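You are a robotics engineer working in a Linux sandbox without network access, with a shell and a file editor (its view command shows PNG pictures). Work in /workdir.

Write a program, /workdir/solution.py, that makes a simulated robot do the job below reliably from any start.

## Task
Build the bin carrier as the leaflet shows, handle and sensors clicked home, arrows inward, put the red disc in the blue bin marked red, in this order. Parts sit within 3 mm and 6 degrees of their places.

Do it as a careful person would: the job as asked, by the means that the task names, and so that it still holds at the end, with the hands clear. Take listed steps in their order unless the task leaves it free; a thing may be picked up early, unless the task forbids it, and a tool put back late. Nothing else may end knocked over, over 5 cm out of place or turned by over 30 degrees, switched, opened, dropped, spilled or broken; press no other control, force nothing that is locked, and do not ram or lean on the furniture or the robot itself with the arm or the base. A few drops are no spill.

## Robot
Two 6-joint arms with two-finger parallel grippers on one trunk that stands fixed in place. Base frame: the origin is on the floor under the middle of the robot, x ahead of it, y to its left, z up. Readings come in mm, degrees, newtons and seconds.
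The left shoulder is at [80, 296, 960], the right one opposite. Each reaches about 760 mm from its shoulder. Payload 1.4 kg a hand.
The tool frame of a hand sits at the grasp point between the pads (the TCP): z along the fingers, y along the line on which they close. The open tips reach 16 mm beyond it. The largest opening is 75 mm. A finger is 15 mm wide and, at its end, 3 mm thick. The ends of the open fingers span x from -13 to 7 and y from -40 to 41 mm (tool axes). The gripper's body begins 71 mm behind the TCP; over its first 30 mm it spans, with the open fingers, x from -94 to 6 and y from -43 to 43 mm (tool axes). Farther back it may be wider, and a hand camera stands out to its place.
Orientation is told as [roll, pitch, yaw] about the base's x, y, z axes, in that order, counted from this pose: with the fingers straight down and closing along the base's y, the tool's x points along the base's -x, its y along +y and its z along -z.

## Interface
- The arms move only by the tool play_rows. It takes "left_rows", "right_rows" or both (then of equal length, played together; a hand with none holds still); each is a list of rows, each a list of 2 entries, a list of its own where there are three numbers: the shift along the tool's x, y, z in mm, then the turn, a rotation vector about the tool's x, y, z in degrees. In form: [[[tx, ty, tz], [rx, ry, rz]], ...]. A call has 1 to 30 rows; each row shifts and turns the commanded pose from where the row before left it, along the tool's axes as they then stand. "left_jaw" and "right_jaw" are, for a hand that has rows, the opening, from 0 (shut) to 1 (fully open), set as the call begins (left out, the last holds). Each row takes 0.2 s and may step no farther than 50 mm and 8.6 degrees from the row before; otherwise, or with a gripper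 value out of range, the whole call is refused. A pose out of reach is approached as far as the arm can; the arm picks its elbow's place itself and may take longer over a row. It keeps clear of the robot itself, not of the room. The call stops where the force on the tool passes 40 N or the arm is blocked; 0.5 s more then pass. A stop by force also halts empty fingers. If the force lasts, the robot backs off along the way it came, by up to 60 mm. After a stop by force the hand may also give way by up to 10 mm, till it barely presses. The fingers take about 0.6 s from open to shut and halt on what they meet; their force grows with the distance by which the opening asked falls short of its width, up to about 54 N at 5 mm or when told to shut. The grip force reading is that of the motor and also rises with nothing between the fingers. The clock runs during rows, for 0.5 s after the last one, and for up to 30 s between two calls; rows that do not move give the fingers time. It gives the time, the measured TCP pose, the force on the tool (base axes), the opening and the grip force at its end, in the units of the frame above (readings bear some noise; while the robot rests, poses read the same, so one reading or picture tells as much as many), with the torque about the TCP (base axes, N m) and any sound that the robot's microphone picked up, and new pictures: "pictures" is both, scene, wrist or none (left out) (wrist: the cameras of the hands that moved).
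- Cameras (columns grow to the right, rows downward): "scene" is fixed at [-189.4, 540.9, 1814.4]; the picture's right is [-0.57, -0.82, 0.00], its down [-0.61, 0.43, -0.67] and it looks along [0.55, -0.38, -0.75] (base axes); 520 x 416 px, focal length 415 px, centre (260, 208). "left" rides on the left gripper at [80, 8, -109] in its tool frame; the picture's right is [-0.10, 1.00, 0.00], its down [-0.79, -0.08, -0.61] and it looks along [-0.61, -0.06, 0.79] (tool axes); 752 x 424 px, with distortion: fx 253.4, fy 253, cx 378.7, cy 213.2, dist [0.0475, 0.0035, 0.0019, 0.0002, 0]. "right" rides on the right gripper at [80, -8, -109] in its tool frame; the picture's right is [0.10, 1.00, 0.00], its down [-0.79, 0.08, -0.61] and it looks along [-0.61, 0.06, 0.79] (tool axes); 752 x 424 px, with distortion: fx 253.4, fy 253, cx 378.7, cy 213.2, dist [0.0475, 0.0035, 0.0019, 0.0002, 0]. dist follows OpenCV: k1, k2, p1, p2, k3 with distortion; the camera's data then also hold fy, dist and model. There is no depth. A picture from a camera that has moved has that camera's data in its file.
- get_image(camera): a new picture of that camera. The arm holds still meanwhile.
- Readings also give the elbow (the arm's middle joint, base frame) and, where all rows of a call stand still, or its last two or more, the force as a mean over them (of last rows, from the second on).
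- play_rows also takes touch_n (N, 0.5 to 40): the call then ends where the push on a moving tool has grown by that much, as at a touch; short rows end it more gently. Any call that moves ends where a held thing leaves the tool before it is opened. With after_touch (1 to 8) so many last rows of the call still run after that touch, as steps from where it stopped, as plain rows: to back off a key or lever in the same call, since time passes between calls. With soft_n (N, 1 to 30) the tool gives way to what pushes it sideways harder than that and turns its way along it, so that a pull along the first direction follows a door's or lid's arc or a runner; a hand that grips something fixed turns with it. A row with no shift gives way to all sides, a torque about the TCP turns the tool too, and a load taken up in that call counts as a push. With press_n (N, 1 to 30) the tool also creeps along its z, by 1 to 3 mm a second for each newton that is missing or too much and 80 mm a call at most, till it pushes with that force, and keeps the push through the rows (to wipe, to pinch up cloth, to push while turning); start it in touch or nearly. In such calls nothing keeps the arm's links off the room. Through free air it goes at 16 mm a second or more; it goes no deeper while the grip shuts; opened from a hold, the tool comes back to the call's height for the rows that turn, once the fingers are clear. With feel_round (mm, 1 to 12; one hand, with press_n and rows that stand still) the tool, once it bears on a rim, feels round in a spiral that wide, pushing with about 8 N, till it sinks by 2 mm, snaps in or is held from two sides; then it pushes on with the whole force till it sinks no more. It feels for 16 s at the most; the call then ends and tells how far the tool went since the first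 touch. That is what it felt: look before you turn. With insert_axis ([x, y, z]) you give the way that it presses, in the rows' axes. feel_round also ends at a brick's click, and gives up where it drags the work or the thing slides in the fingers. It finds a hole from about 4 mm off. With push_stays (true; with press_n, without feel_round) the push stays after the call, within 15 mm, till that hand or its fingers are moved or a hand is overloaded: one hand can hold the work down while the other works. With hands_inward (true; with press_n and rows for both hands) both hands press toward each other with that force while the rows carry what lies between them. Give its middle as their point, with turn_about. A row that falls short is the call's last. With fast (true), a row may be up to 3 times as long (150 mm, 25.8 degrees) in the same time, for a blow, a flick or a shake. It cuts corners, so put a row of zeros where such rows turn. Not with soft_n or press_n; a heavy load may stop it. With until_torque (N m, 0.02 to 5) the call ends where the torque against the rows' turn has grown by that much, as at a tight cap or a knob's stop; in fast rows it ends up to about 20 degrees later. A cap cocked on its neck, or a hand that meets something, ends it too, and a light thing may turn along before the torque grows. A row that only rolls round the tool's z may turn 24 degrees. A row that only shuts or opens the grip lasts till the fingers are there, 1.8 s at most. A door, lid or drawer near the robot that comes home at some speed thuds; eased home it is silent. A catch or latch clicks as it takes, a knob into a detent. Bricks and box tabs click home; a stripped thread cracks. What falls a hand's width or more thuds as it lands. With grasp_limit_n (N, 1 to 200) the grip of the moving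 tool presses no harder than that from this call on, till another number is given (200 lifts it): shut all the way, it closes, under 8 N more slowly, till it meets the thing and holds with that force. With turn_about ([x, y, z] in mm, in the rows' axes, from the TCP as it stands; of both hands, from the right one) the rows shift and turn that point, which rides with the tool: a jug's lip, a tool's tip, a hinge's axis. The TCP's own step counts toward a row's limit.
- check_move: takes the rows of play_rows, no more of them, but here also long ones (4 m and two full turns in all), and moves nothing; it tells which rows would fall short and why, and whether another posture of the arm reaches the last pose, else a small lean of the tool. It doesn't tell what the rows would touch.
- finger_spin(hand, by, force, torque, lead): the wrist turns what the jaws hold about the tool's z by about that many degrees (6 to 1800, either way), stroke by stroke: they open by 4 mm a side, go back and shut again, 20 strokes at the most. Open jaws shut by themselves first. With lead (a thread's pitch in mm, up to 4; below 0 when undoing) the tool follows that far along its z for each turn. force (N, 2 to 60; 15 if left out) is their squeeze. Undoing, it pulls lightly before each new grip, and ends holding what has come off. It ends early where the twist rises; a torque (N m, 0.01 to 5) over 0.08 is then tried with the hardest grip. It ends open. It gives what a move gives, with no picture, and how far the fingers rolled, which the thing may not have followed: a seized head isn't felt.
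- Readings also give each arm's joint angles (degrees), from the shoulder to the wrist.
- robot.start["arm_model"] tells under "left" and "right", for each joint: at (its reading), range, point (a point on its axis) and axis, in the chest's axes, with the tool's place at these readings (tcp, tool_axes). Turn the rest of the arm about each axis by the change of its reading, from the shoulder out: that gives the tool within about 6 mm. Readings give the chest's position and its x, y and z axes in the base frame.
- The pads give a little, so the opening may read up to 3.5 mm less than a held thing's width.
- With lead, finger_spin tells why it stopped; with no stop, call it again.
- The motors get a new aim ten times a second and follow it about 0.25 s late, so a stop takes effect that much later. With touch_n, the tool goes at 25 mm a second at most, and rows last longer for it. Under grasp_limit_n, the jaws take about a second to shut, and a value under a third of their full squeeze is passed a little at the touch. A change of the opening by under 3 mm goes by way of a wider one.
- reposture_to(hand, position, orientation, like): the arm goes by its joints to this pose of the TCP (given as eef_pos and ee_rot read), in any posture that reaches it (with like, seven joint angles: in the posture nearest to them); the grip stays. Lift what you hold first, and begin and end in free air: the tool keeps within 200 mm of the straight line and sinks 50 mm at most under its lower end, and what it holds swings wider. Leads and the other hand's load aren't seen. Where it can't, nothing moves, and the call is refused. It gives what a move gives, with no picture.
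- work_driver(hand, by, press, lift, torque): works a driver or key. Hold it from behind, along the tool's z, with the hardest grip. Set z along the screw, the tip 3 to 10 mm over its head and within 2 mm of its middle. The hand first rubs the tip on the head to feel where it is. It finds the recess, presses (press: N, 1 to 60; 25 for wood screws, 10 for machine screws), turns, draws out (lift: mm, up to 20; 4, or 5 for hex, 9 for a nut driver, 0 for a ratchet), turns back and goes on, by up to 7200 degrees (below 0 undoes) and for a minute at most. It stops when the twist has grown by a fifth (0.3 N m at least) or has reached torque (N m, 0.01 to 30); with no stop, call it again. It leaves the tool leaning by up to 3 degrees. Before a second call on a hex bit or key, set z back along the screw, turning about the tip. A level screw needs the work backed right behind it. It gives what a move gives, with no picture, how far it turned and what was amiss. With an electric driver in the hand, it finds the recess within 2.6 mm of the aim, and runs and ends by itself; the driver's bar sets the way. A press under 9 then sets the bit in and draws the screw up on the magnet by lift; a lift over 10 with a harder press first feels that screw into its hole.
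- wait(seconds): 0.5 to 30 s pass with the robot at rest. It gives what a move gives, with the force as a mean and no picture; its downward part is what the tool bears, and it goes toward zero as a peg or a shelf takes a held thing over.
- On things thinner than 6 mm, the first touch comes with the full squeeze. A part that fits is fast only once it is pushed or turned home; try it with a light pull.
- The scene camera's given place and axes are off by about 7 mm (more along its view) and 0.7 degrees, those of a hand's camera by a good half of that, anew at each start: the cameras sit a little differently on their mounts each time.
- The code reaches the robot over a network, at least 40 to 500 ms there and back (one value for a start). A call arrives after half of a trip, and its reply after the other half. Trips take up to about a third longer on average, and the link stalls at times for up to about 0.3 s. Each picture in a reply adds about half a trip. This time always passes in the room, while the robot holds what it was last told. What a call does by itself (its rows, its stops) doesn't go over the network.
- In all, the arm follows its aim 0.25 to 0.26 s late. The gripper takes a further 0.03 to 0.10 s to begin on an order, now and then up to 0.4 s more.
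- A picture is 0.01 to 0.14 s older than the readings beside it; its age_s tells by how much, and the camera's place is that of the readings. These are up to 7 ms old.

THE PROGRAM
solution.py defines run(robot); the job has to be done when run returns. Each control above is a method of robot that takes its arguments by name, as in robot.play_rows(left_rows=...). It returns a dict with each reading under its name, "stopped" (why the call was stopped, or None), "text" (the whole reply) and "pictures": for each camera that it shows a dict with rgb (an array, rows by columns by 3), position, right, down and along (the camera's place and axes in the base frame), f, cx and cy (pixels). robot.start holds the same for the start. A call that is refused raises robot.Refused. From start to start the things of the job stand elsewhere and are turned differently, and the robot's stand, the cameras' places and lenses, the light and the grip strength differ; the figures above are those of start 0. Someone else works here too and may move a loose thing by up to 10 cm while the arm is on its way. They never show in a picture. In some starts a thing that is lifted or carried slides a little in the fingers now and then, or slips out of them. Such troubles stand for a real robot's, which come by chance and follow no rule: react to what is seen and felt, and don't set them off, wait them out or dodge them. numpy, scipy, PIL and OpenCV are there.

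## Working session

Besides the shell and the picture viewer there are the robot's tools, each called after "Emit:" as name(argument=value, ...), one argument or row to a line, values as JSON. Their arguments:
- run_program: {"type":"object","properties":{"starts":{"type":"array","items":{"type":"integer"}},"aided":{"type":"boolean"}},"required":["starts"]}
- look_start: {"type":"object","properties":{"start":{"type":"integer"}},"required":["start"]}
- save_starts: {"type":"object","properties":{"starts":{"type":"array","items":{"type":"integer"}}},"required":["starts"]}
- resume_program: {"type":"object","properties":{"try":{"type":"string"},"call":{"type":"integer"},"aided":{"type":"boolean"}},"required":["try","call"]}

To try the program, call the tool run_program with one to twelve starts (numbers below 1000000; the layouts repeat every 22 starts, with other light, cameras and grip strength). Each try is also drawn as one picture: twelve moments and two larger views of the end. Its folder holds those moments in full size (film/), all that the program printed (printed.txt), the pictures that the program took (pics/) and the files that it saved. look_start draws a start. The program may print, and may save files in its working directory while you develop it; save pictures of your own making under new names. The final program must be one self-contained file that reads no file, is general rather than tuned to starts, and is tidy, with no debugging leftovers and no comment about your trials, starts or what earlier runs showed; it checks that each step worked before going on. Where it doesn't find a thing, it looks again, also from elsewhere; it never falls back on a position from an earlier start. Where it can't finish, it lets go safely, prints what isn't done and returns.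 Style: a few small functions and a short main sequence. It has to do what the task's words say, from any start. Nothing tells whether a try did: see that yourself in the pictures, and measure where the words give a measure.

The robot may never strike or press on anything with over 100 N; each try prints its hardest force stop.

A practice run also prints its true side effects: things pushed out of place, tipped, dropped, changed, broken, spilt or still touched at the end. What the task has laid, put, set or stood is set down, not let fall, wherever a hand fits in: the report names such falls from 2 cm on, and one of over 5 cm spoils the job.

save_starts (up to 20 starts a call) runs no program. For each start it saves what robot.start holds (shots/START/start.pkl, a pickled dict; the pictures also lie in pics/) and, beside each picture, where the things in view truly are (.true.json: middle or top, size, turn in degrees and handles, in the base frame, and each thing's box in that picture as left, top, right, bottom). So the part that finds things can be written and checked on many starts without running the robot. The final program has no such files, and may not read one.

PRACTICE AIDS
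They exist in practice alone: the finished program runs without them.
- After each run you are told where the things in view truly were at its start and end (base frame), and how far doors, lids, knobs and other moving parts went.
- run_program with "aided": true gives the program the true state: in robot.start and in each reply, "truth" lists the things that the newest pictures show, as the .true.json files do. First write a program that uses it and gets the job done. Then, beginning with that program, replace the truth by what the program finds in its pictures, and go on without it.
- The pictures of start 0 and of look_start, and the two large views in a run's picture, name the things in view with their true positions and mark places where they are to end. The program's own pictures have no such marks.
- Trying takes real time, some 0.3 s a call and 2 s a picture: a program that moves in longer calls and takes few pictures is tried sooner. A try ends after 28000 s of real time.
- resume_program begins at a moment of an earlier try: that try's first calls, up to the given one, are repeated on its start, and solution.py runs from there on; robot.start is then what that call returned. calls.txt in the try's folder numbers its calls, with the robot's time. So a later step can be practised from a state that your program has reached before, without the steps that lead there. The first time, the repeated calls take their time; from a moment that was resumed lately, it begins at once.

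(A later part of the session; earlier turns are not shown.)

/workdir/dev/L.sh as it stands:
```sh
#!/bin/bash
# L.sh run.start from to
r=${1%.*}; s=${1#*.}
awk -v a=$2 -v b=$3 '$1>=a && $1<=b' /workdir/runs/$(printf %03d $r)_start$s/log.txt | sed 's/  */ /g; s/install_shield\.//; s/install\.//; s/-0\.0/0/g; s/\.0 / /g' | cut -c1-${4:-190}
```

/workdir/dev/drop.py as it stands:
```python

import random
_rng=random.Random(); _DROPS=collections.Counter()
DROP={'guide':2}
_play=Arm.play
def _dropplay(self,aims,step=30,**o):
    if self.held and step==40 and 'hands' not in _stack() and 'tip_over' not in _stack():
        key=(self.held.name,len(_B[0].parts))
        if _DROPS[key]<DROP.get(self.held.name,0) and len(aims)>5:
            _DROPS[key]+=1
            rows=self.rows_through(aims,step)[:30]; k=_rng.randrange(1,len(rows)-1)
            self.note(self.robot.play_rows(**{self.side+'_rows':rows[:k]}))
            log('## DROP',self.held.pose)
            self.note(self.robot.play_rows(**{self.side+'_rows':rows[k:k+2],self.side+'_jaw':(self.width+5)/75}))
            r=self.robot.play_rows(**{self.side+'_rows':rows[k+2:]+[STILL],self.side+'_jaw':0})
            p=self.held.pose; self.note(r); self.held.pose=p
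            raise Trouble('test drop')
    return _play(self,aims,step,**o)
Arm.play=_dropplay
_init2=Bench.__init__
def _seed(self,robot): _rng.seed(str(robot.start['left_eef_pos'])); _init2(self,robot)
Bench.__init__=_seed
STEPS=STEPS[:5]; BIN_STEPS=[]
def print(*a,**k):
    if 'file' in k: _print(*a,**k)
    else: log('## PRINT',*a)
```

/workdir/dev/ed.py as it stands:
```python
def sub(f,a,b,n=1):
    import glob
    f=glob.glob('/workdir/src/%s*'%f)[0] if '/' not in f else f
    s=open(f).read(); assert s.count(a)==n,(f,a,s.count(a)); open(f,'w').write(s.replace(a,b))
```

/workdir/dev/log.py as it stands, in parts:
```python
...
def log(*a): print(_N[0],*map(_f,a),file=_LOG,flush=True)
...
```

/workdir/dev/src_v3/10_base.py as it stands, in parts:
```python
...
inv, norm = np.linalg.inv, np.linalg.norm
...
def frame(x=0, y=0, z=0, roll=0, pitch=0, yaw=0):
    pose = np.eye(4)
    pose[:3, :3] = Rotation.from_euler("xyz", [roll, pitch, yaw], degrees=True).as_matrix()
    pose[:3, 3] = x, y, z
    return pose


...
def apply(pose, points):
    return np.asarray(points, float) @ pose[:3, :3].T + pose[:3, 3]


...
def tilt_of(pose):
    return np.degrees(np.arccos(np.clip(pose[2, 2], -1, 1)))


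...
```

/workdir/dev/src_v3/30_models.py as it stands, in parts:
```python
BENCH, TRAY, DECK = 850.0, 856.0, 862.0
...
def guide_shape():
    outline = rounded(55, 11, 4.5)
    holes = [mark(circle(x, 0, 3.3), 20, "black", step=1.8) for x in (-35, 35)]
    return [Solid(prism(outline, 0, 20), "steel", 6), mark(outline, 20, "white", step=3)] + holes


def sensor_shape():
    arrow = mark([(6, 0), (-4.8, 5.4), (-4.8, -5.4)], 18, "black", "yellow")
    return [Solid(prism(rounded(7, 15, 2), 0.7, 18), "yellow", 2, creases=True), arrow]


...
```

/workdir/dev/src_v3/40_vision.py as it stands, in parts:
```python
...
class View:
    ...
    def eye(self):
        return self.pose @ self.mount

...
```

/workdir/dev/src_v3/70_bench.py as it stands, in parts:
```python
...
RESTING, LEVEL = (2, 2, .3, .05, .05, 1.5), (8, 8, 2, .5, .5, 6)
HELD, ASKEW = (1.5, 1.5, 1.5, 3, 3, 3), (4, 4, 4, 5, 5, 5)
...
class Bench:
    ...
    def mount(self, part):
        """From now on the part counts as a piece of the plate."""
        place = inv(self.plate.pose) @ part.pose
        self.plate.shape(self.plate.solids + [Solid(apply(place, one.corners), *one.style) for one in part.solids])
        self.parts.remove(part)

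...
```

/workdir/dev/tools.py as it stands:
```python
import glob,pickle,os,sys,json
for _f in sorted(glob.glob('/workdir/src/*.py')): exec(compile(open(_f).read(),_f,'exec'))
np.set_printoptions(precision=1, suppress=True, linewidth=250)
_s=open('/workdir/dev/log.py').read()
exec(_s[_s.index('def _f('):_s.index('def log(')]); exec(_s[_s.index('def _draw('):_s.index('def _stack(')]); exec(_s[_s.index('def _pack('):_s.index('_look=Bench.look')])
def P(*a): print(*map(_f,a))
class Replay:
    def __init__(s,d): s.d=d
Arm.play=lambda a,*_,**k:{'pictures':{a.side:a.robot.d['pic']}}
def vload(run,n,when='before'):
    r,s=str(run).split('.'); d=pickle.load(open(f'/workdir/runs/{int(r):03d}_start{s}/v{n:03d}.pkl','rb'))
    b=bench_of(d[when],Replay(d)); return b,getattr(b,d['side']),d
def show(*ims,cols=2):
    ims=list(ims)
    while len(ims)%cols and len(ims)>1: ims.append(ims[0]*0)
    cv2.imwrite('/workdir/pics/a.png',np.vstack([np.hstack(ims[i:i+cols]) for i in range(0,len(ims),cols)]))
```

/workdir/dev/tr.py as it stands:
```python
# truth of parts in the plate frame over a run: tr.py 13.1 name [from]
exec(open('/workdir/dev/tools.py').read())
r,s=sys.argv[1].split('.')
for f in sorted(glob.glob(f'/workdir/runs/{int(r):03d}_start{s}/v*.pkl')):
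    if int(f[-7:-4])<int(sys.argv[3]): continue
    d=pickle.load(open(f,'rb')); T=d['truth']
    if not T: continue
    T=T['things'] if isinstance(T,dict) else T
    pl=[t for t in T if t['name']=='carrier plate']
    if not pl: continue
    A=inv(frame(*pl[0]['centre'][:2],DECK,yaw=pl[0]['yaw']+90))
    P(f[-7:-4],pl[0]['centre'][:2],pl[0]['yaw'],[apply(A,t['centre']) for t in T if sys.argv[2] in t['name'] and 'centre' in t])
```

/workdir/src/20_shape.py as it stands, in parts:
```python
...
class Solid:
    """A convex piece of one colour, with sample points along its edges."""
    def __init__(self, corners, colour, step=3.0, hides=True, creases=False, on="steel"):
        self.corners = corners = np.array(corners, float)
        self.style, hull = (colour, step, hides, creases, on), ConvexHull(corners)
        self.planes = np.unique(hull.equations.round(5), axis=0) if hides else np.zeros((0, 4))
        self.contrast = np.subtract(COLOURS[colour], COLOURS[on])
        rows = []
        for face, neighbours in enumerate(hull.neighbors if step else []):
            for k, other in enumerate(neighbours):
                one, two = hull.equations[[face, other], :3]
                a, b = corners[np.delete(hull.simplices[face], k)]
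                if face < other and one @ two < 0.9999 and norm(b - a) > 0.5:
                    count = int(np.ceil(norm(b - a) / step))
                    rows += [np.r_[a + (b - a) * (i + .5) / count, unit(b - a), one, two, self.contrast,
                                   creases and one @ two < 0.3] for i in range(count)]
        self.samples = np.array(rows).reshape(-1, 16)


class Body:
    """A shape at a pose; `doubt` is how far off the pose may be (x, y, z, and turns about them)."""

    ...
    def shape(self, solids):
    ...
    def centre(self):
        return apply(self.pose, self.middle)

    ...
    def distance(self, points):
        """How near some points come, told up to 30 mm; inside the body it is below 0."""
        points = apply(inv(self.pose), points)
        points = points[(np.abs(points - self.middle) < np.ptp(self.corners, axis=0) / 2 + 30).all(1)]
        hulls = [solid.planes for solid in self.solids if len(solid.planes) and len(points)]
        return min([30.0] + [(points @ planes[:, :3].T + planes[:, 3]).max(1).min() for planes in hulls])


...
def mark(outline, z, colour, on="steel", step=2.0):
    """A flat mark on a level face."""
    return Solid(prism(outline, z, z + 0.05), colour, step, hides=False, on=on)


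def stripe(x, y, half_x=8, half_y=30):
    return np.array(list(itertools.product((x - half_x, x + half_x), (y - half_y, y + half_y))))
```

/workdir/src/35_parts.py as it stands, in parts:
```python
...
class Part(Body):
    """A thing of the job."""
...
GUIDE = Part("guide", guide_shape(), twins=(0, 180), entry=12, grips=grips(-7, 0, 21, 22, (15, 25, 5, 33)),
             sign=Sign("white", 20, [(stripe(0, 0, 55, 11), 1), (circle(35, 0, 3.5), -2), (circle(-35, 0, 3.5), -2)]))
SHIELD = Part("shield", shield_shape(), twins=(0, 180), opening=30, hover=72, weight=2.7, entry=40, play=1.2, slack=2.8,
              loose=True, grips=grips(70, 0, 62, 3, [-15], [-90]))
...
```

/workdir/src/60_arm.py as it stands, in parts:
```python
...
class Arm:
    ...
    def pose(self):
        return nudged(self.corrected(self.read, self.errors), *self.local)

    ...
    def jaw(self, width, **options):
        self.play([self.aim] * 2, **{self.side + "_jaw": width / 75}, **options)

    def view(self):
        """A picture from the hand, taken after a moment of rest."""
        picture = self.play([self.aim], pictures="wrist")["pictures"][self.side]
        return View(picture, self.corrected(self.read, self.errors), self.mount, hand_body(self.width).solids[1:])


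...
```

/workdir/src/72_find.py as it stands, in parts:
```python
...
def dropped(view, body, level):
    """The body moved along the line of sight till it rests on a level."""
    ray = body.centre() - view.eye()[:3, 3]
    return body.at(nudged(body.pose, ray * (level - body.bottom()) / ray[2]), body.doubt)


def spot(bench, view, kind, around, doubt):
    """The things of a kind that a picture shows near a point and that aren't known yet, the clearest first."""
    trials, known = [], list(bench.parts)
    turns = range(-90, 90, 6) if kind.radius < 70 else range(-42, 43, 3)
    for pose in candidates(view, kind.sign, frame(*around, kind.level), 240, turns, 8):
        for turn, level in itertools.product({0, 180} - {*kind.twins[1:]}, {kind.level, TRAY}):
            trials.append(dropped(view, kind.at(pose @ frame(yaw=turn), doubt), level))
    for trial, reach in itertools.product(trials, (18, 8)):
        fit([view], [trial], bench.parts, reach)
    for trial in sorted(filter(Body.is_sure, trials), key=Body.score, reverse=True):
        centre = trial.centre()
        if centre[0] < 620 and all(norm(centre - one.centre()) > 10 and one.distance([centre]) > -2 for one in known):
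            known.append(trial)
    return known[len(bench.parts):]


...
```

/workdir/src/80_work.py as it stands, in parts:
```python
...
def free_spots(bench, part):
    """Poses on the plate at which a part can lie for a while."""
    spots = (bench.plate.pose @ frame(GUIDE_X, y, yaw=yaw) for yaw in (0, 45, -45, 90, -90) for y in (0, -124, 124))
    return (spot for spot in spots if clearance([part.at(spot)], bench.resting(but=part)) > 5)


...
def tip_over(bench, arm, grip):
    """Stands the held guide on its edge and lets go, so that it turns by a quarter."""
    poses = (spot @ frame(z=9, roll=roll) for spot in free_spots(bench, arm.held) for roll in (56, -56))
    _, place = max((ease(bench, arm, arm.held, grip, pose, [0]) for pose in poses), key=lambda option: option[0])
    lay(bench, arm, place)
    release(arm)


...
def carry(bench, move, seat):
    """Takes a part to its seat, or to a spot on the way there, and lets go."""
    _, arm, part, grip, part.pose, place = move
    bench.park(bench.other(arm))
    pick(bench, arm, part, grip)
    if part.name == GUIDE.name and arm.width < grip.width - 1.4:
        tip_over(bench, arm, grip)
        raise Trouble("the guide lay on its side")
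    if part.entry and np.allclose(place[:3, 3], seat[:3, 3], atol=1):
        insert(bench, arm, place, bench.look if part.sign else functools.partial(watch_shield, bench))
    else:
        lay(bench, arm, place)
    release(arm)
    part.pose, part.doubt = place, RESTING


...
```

View /workdir/pics/a.png

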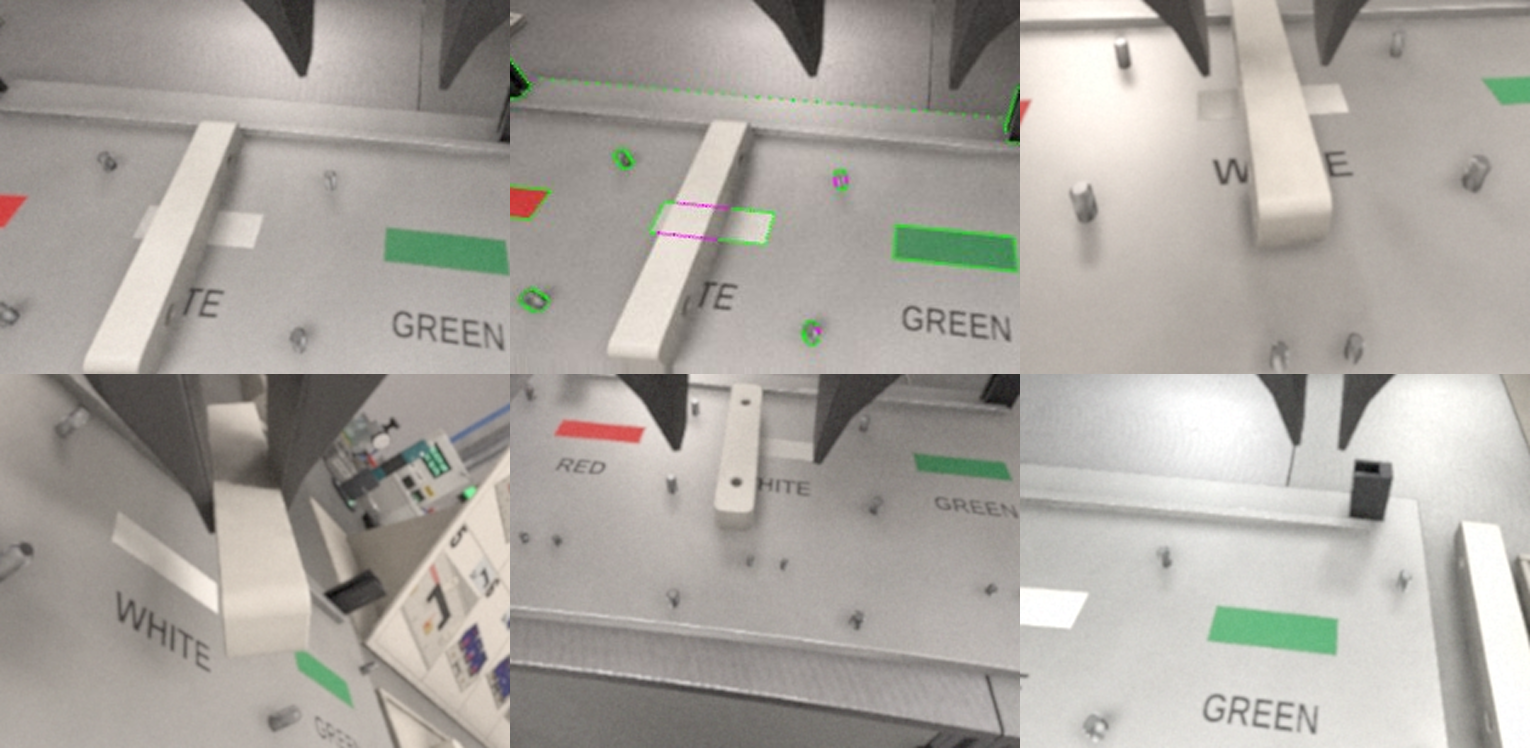

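```bash
cd /workdir && dev/L.sh 19.8 100 112 230 | grep -v "park\|survey" | cut -c1-200; dev/L.sh 19.18 296 303 200;  python3 dev/tr.py 19.8 'carrier bin' 60 | awk '{k=$(NF-2)$(NF-1)$NF; split($(NF-1),a,"."); if (a[1]-l>3||l-a[1]>3) print $1,$(NF-2),$(NF-1),$NF; l=a[1]}' | head
```

```text
100 look l local [-2.3 1.9 0 0 0 -0.3] pl:0.83/497 G:0.05/15 sh:0.81/54
100 ## REFOUND guide <416 -3 864.4 -0.6 -3.9 3.5> 0.66/142
100 ## PLAN t=175 cpu=22 3 left guide [<-7 0 21 0 -15 0.0> 22] <416 -3 864.4 -0.6 -3.9 3.5> <406.6 178.7 861.8 -0.1 0 0>
101 pick.pinch.jaw l <409.8 76.3 982.9 -2.2 -13.5 -0.8> w 37.9 F [-0.9 1.8 -1.2]
102 pick.pinch.travel l <387.9 49.2 907.2 -1.2 -17.9 2.6> w 37.9 F [-0.7 0 0.4]
103 look l local [-1.9 2.7 -0.8 -0.1 0.2 -0.4] pl:0.82/483 G:0.00/10 sh:0.78/46 gu:0.71/83
104 pinch.settle.move l <388.9 49.5 895 -0.9 -17.8 2.3> w 37.9 F [-0.1 -0.1 0.4]
105 pinch.settle.move l <401.3 12.8 900.9 0 -18.1 2.7> w 37.9 F [-4.8 5.4 -1.0]
106 pinch.settle.move l <405.9 0.5 904.7 -0.2 -19 3.3> w 37.9 F [-5.2 5.6 -1.7]
107 pinch.settle.move l <408.7 -1.9 906.6 -0.4 -19.1 3.4> w 37.9 F [-2.3 2 -0.9]
108 !! stopped in row 5 (left hand): the force on the tool passed its limit at 40 N (the readings are from after the stop); the commanded pose is now the measured one ['stopped in row 5 (left hand): t
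108 pinch.settle.move l <396 39.6 881.1 -1.8 -19.3 3.0> w 37.9 F [0.6 0.4 -0.2]
108 ## PRINT Trying again: stopped in row 5 (left hand): the force on the tool passed its limit at 40 N (the readings are from after the stop); the commanded pose is now the measured one
109 free_hands.release.move l <396 39.6 881 -1.8 -19.3 3.0> w 37.9 F [0 -0.1 0.2]
110 free_hands.release.jaw l <396.4 39 881.2 -1.9 -19.4 3.1> w 50 F [1.1 -0.4 0.1]
111 free_hands.release.move l <383.7 40.1 910.7 -1.5 -18.8 2.8> w 50 F [-0.6 1.8 -1.5]
296 look r local [-6.4 0.1 1.6 0 -0.2 -0.3] pl:0.83/286 gu:0.46/108
297 pinch.settle.move r <409.3 -288.2 886.4 0.8 -21.9 1.9> w 38.1 F [0.3 0.2 1.5]
298 pinch.settle.move r <408.9 -289.5 874.5 0.7 -21.8 1.9> w 37.8 F [-1.1 0.5 9.8]
299 pinch.settle.move r <408.8 -289.7 874.2 0.7 -22.4 1.9> w 37.8 F [-1.9 0.6 16.6]
300 pinch.settle.move r <408.8 -289.9 874.2 0.8 -22.5 1.8> w 37.8 F [-5.9 1.1 17.2]
301 pinch.settle.move r <408.9 -289.5 873.9 0.8 -22.6 1.8> w 37.8 F [-7.5 0.8 21.7]
302 pinch.settle.move r <408.6 -289.7 872.8 0.8 -22.5 1.8> w 37.8 F [-8.4 2.5 25.1]
303 !! stopped in row 1 (right hand): the force on the tool passed its limit at 40 N (the readings are from after the stop); the commanded pose is now the measured one ['stopped in row 1 (right hand):
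303 pick.pinch.jaw r <411.2 -293 874.6 -0.4 -22.9 1.9> w 33.3 F [-1.1 0 1.7]
303 ## PRINT Trying again: stopped in row 1 (right hand): the force on the tool passed its limit at 40 N (the readings are from after the stop); the commanded pose is now the measured one
062 [40.2 297.3 33.0]]
100 [40.6 322.3 33.0]]
```

```bash
cd /workdir && cat > dev/e.py <<'E'
exec(open('/workdir/dev/ed.py').read())
sub('20','''        self.samples = np.array(rows).reshape(-1, 16)
''','''        self.samples = np.array(rows).reshape(-1, 16)

    def at(self, pose):
        return Solid(apply(pose, self.corners), *self.style)
''')
sub('70','[Solid(apply(place, one.corners), *one.style) for one in part.solids]','[solid.at(place) for solid in part.solids]')
sub('30','''def sensor_shape():''','''def toppled_guide_shape():
    bar, _, *holes = guide_shape()
    flanks = frame(0, 10, 11, roll=90), frame(0, -10, 11, roll=-90)
    top = mark(stripe(0, 0, 53, 10), 22, "white", step=3)
    return [bar.at(flanks[0]), top] + [hole.at(flank) for hole in holes for flank in flanks]


def sensor_shape():''')
sub('35','''SHIELD = Part(''','''TOPPLED_GUIDE = Part("guide", toppled_guide_shape(), twins=(0, 180), entry=12, sign=GUIDE.sign,
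                     grips=grips(-5, 0, 27, 20, (10, 20, 30)))
SHIELD = Part(''')
sub('72','''    turns = range(-90, 90, 6) if kind.radius < 70 else range(-42, 43, 3)
''','''    turns = range(-90, 90, 6) if kind.radius < 70 else range(-42, 43, 3)
    shapes = [GUIDE, TOPPLED_GUIDE] if kind.name == GUIDE.name and doubt is ASKEW else [kind]
''')
sub('72','''        for turn, level in itertools.product({0, 180} - {*kind.twins[1:]}, {kind.level, TRAY}):
            trials.append(dropped(view, kind.at(pose @ frame(yaw=turn), doubt), level))''','''        for shape, turn, level in itertools.product(shapes, {0, 180} - {*kind.twins[1:]}, {kind.level, TRAY}):
            trials.append(dropped(view, shape.at(pose @ frame(yaw=turn), doubt), level))''')
sub('80','frame(z=9, roll=roll) for spot in free_spots(bench, arm.held) for roll in (56, -56)','frame(z=8, roll=roll) for spot in free_spots(bench, arm.held) for roll in (60, -60)')
sub('80','arm.width < grip.width - 1.4','arm.width < 20.7')
s=open('/workdir/dev/drop.py').read()
a=s.index("            rows=self.rows_through"); b=s.index("            raise Trouble")
s=s[:a]+'''            k=_rng.randrange(2,len(aims)-2)
            _play(self,aims[:k],step)
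            log('## DROP',self.held.pose)
            with contextlib.suppress(Trouble): _play(self,aims[k:k+2],step,**{self.side+'_jaw':(self.width+5)/75})
            with contextlib.suppress(Trouble): self.jaw(0)
'''+s[b:]
open('/workdir/dev/drop.py','w').write(s)
E
python3 dev/e.py; cat > dev/t4.py <<'E'
exec(open('/workdir/dev/tools.py').read())
import re
for run in sys.argv[1:]:
  r,s=run.split('.')
  for l in open(f'/workdir/runs/{int(r):03d}_start{s}/log.txt'):
    if 'REFOUND guide' in l:
        n=int(l.split()[0]); b,arm,d=vload(run,n,'after')
        xy=[float(v) for v in re.search('<(\S+) (\S+)',l).groups()]
        v=arm.view(); v.pose=arm.pose
        f=spot(b,v,GUIDE,xy,ASKEW)
        T=d['truth']; T=T['things'] if isinstance(T,dict) else T
        pl=[t for t in T if t['name']=='carrier plate']
        A=b.plate.pose@inv(frame(*pl[0]['centre'][:2],DECK,yaw=pl[0]['yaw']+90)) if pl else np.eye(4)
        t=min((t for t in T if t['name']=='bin guide'),key=lambda t:norm(apply(A,t['centre'])[:2]-xy))
        P(run,n,'true z',t['centre'][2],'tilt',t['tilt'],[[ 'side' if p.grips[0].width==20 else 'up',p.centre()-apply(A,t['centre']),tilt_of(p.pose),'%.2f/%d'%(p.support,p.seen)] for p in f])
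E
python3 dev/t4.py 19.8 19.18 19.19
```

```text
19.8 81 true z 876.0 tilt 176 [[up [1.2 -0.2 -1.7] 4.6 0.64/152] [side [-6.0 -0.1 12.9] 1.9 0.70/113]]
19.8 100 true z 876.0 tilt 176 [[up [1.3 -1.3 -1.6] 3.9 0.66/142]]
19.8 118 true z 877.0 tilt 90 [[side [3.2 5.2 -5.9] 6.4 0.63/144]]
19.8 148 true z 873.0 tilt 90 [[side [1.5 -2.6 -2.9] 2.9 0.90/150]]
19.8 171 true z 872.0 tilt 0 [[up [0.7 -0.4 -0.8] 0.5 0.85/157]]
19.8 216 true z 877.0 tilt 5 [[up [2.3 -0.8 -2.4] 6.0 0.98/123] [side [-6.0 -0.4 13.0] 2.3 0.87/98]]
19.8 231 true z 877.0 tilt 5 [[up [1.7 1.1 -2.5] 6.2 0.87/145]]
19.8 254 true z 876.0 tilt 4 [[up [1.7 1.5 -2.1] 5.5 0.88/166] [up [47.1 -69.1 -14.3] 14.0 0.65/88]]
19.8 302 true z 876.0 tilt 4 [[up [4.2 -3.5 -5.7] 14.2 0.78/155] [side [1.2 -0.2 7.8] 9.6 0.58/130]]
19.8 322 true z 872.0 tilt 0 [[up [3.3 3.6 -6.5] 15.8 0.84/159] [side [-2.6 -0.7 6.7] 14.4 0.76/131]]
19.8 371 true z 866.0 tilt 0 [[up [4.4 -1.0 -3.4] 4.1 0.98/139] [side [-3.5 1.0 11.9] 7.7 0.87/117]]
19.8 390 true z 866.0 tilt 0 [[up [2.4 0.6 -0.9] 0.4 0.98/146] [side [-4.7 -1.8 12.6] 7.5 0.87/123]]
19.18 89 true z 876.0 tilt 4 [[up [2.2 -3.1 -4.4] 13.1 0.58/143]]
19.18 108 true z 876.0 tilt 5 [[up [1.0 1.6 -1.0] 9.1 0.98/153] [side [-5.4 -1.2 13.4] 7.1 0.59/132]]
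19.18 151 true z 877.0 tilt 5 [[up [1.1 -1.7 -1.4] 6.6 0.67/141]]
19.18 173 true z 876.0 tilt 4 [[up [2.4 1.9 -2.8] 10.1 0.78/148]]
19.18 219 true z 861.0 tilt 90 [[side [-11.0 6.6 12.6] 6.0 0.68/101]]
19.18 249 true z 872.0 tilt 180 [[up [3.8 5.5 -7.2] 18.9 0.80/163] [side [-2.8 0.3 7.3] 16.2 0.67/133]]
19.18 293 true z 867.0 tilt 90 [[side [-1.6 0.3 -1.6] 2.8 0.64/131] [up [4.8 -3.6 -14.4] 6.7 0.52/137]]
19.18 308 true z 867.0 tilt 90 [[side [-0.8 0.3 0.5] 2.5 0.72/143] [up [4.4 4.8 -11.5] 7.4 0.61/141]]
19.18 337 true z 872.0 tilt 180 [[up [0.4 -1.4 -2.7] 1.6 0.92/126]]
19.19 85 true z 870.0 tilt 96 [[side [2.6 0.3 -1.8] 6.2 0.76/141]]
19.19 111 true z 873.0 tilt 90 [[side [-1.5 -0.3 0.5] 1.3 0.78/131]]
19.19 142 true z 873.0 tilt 90 [[up [9.2 -4.5 -14.4] 3.6 0.66/89]]
19.19 169 true z 873.0 tilt 90 [[up [9.2 0.6 -15.9] 6.3 0.58/144]]
19.19 199 true z 873.0 tilt 90 [[side [1.2 2.6 -2.5] 2.3 0.74/143]]
19.19 224 true z 873.0 tilt 90 [[side [1.6 -2.6 -3.7] 2.2 0.68/137]]
19.19 255 true z 872.0 tilt 0 [[up [2.4 0.3 -3.0] 1.2 0.97/171] [side [-6.2 -1.0 5.8] 0.6 0.78/145]]
19.19 277 true z 872.0 tilt 0 [[up [-0.1 0.0 -1.6] 4.8 0.96/170] [side [-7.9 2.2 13.7] 5.8 0.65/133]]
19.19 328 true z 866.0 tilt 138 [[up [-2.5 2.4 3.1] 13.2 0.59/72]]
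19.19 350 true z 877.0 tilt 175 [[up [0.5 1.1 -0.4] 4.5 0.98/144] [side [-7.4 -0.3 15.4] 1.1 0.96/113]]
19.19 395 true z 876.0 tilt 4 [[up [1.9 -1.6 -3.1] 10.9 0.92/168] [side [-5.7 1.8 11.3] 9.0 0.81/137]]
19.19 414 true z 872.0 tilt 0 [[up [1.0 1.6 -1.5] 6.1 0.98/144] [side [-7.7 -1.6 15.1] 6.1 0.87/121]]
19.19 457 true z 870.0 tilt 0 [[up [3.0 -1.2 -2.6] 8.5 0.98/155] [side [-6.1 2.3 13.7] 8.2 0.87/130]]
19.19 474 true z 870.0 tilt 0 [[up [1.4 1.0 -0.2] 0.4 0.98/164] [side [-4.1 -4.2 12.6] 5.2 0.67/123]]/workdir/dev/t4.py:8: SyntaxWarning: invalid escape sequence '\S'
  xy=[float(v) for v in re.search('<(\S+) (\S+)',l).groups()]
```

```bash
cd /workdir && cat > dev/e.py <<'E'
exec(open('/workdir/dev/ed.py').read())
sub('72','{kind.level, TRAY}):','levels):')
sub('72','''else [kind]
''','''else [kind]
    levels = {kind.level, TRAY} if doubt is LEVEL else {kind.level, BENCH, TRAY, DECK}
    room = min(np.ptp(kind.corners, axis=0).min() / 2 - 4.5, 6)
''')
sub('72','one.distance([centre]) > -2','one.distance([centre]) > room')
E
python3 dev/e.py; sed -i "s/re.search('</re.search(r'</" dev/t4.py; time python3 dev/t4.py 19.8 19.18 19.19 | cut -c1-130
```

```text
19.8 81 true z 876.0 tilt 176 [[up [1.3 -0.2 -1.8] 4.7 0.67/153]]
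19.8 100 true z 876.0 tilt 176 [[up [1.3 -1.3 -1.6] 3.9 0.66/142]]
19.8 118 true z 877.0 tilt 90 [[side [1.7 3.0 -3.7] 5.3 0.74/150]]
19.8 148 true z 873.0 tilt 90 [[side [1.2 -1.9 -2.2] 2.4 0.90/151]]
19.8 171 true z 872.0 tilt 0 [[up [1.5 0.6 -1.9] 1.0 0.85/157]]
19.8 216 true z 877.0 tilt 5 [[up [2.3 -0.8 -2.5] 6.0 0.98/124] [side [-4.7 -0.5 12.4] 1.2 0.87/101]]
19.8 231 true z 877.0 tilt 5 [[up [1.7 1.2 -2.5] 6.3 0.87/146]]
19.8 254 true z 876.0 tilt 4 [[up [1.5 1.1 -1.6] 5.1 0.88/166] [up [47.1 -69.1 -14.3] 14.1 0.66/90]]
19.8 302 true z 876.0 tilt 4 [[up [4.2 -3.6 -5.8] 14.2 0.78/155] [side [-3.9 0.2 9.7] 10.4 0.72/125]]
19.8 322 true z 872.0 tilt 0 [[up [3.4 3.7 -6.5] 16.1 0.84/159]]
19.8 371 true z 866.0 tilt 0 [[up [4.5 -1.7 -3.5] 8.0 0.98/142] [side [-3.3 1.0 11.8] 7.7 0.87/119]]
19.8 390 true z 866.0 tilt 0 [[up [2.4 0.6 -0.9] 0.4 0.98/146]]
19.18 89 true z 876.0 tilt 4 [[up [2.0 -3.0 -4.0] 13.0 0.58/143]]
19.18 108 true z 876.0 tilt 5 [[up [0.9 1.6 -0.9] 9.1 0.98/153] [side [-7.0 -1.3 14.3] 7.1 0.87/131]]
19.18 151 true z 877.0 tilt 5 [[up [1.2 -1.8 -1.5] 6.7 0.67/141]]
19.18 173 true z 876.0 tilt 4 [[up [2.3 1.9 -2.7] 10.1 0.78/148]]
19.18 219 true z 861.0 tilt 90 [[side [-3.3 1.1 2.4] 2.1 0.72/103]]
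19.18 249 true z 872.0 tilt 180 [[up [3.8 5.5 -7.2] 18.9 0.80/163] [side [-2.9 0.2 7.5] 16.3 0.68/133]]
19.18 293 true z 867.0 tilt 90 [[side [1.0 -4.0 -7.4] 15.6 0.71/143]]
19.18 308 true z 867.0 tilt 90 [[side [-1.4 -0.3 2.2] 1.5 0.77/143]]
19.18 337 true z 872.0 tilt 180 [[up [0.8 -1.9 -3.7] 2.3 0.92/127] [side [-6.6 87.6 16.4] 1.9 0.87/112]]
19.19 85 true z 870.0 tilt 96 [[side [2.5 0.3 -1.6] 6.1 0.80/142]]
19.19 111 true z 873.0 tilt 90 [[side [-1.7 -0.5 0.9] 1.2 0.79/131]]
19.19 142 true z 873.0 tilt 90 [[side [27.2 -6.5 -10.3] 16.4 0.61/101]]
19.19 169 true z 873.0 tilt 90 [[up [9.5 0.6 -16.3] 6.5 0.58/144]]
19.19 199 true z 873.0 tilt 90 [[side [1.3 3.0 -3.0] 2.6 0.80/145]]
19.19 224 true z 873.0 tilt 90 [[side [2.7 -5.3 -6.8] 5.7 0.78/139]]
19.19 255 true z 872.0 tilt 0 [[up [3.3 0.3 -3.9] 0.9 0.98/172]]
19.19 277 true z 872.0 tilt 0 [[up [-0.2 0.0 -1.5] 4.8 0.96/170] [side [-8.1 2.3 14.0] 6.0 0.65/133]]
19.19 328 true z 866.0 tilt 138 [[up [-13.6 12.5 23.9] 21.8 0.70/100] [up [-2.5 2.4 3.1] 13.2 0.59/72]]
19.19 350 true z 877.0 tilt 175 [[up [0.5 1.1 -0.3] 4.4 0.98/144] [side [-7.4 -0.3 15.4] 1.1 0.96/113]]
19.19 395 true z 876.0 tilt 4 [[up [1.8 -1.6 -2.9] 10.9 0.94/168] [side [-5.8 1.8 11.6] 9.0 0.81/137]]
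19.19 414 true z 872.0 tilt 0 [[up [1.1 1.7 -1.8] 6.2 0.98/145] [side [-5.5 -1.3 14.0] 7.0 0.87/123] [side [80.6 -136.5 1.1] 34.0 
19.19 457 true z 870.0 tilt 0 [[up [2.9 -1.1 -2.5] 8.5 0.98/155] [side [-6.1 2.3 13.7] 8.2 0.87/130]]
19.19 474 true z 870.0 tilt 0 [[up [1.4 1.0 -0.1] 0.4 0.98/164]]
real	1m12.962s
user	1m13.795s
sys	0m0.504s
```

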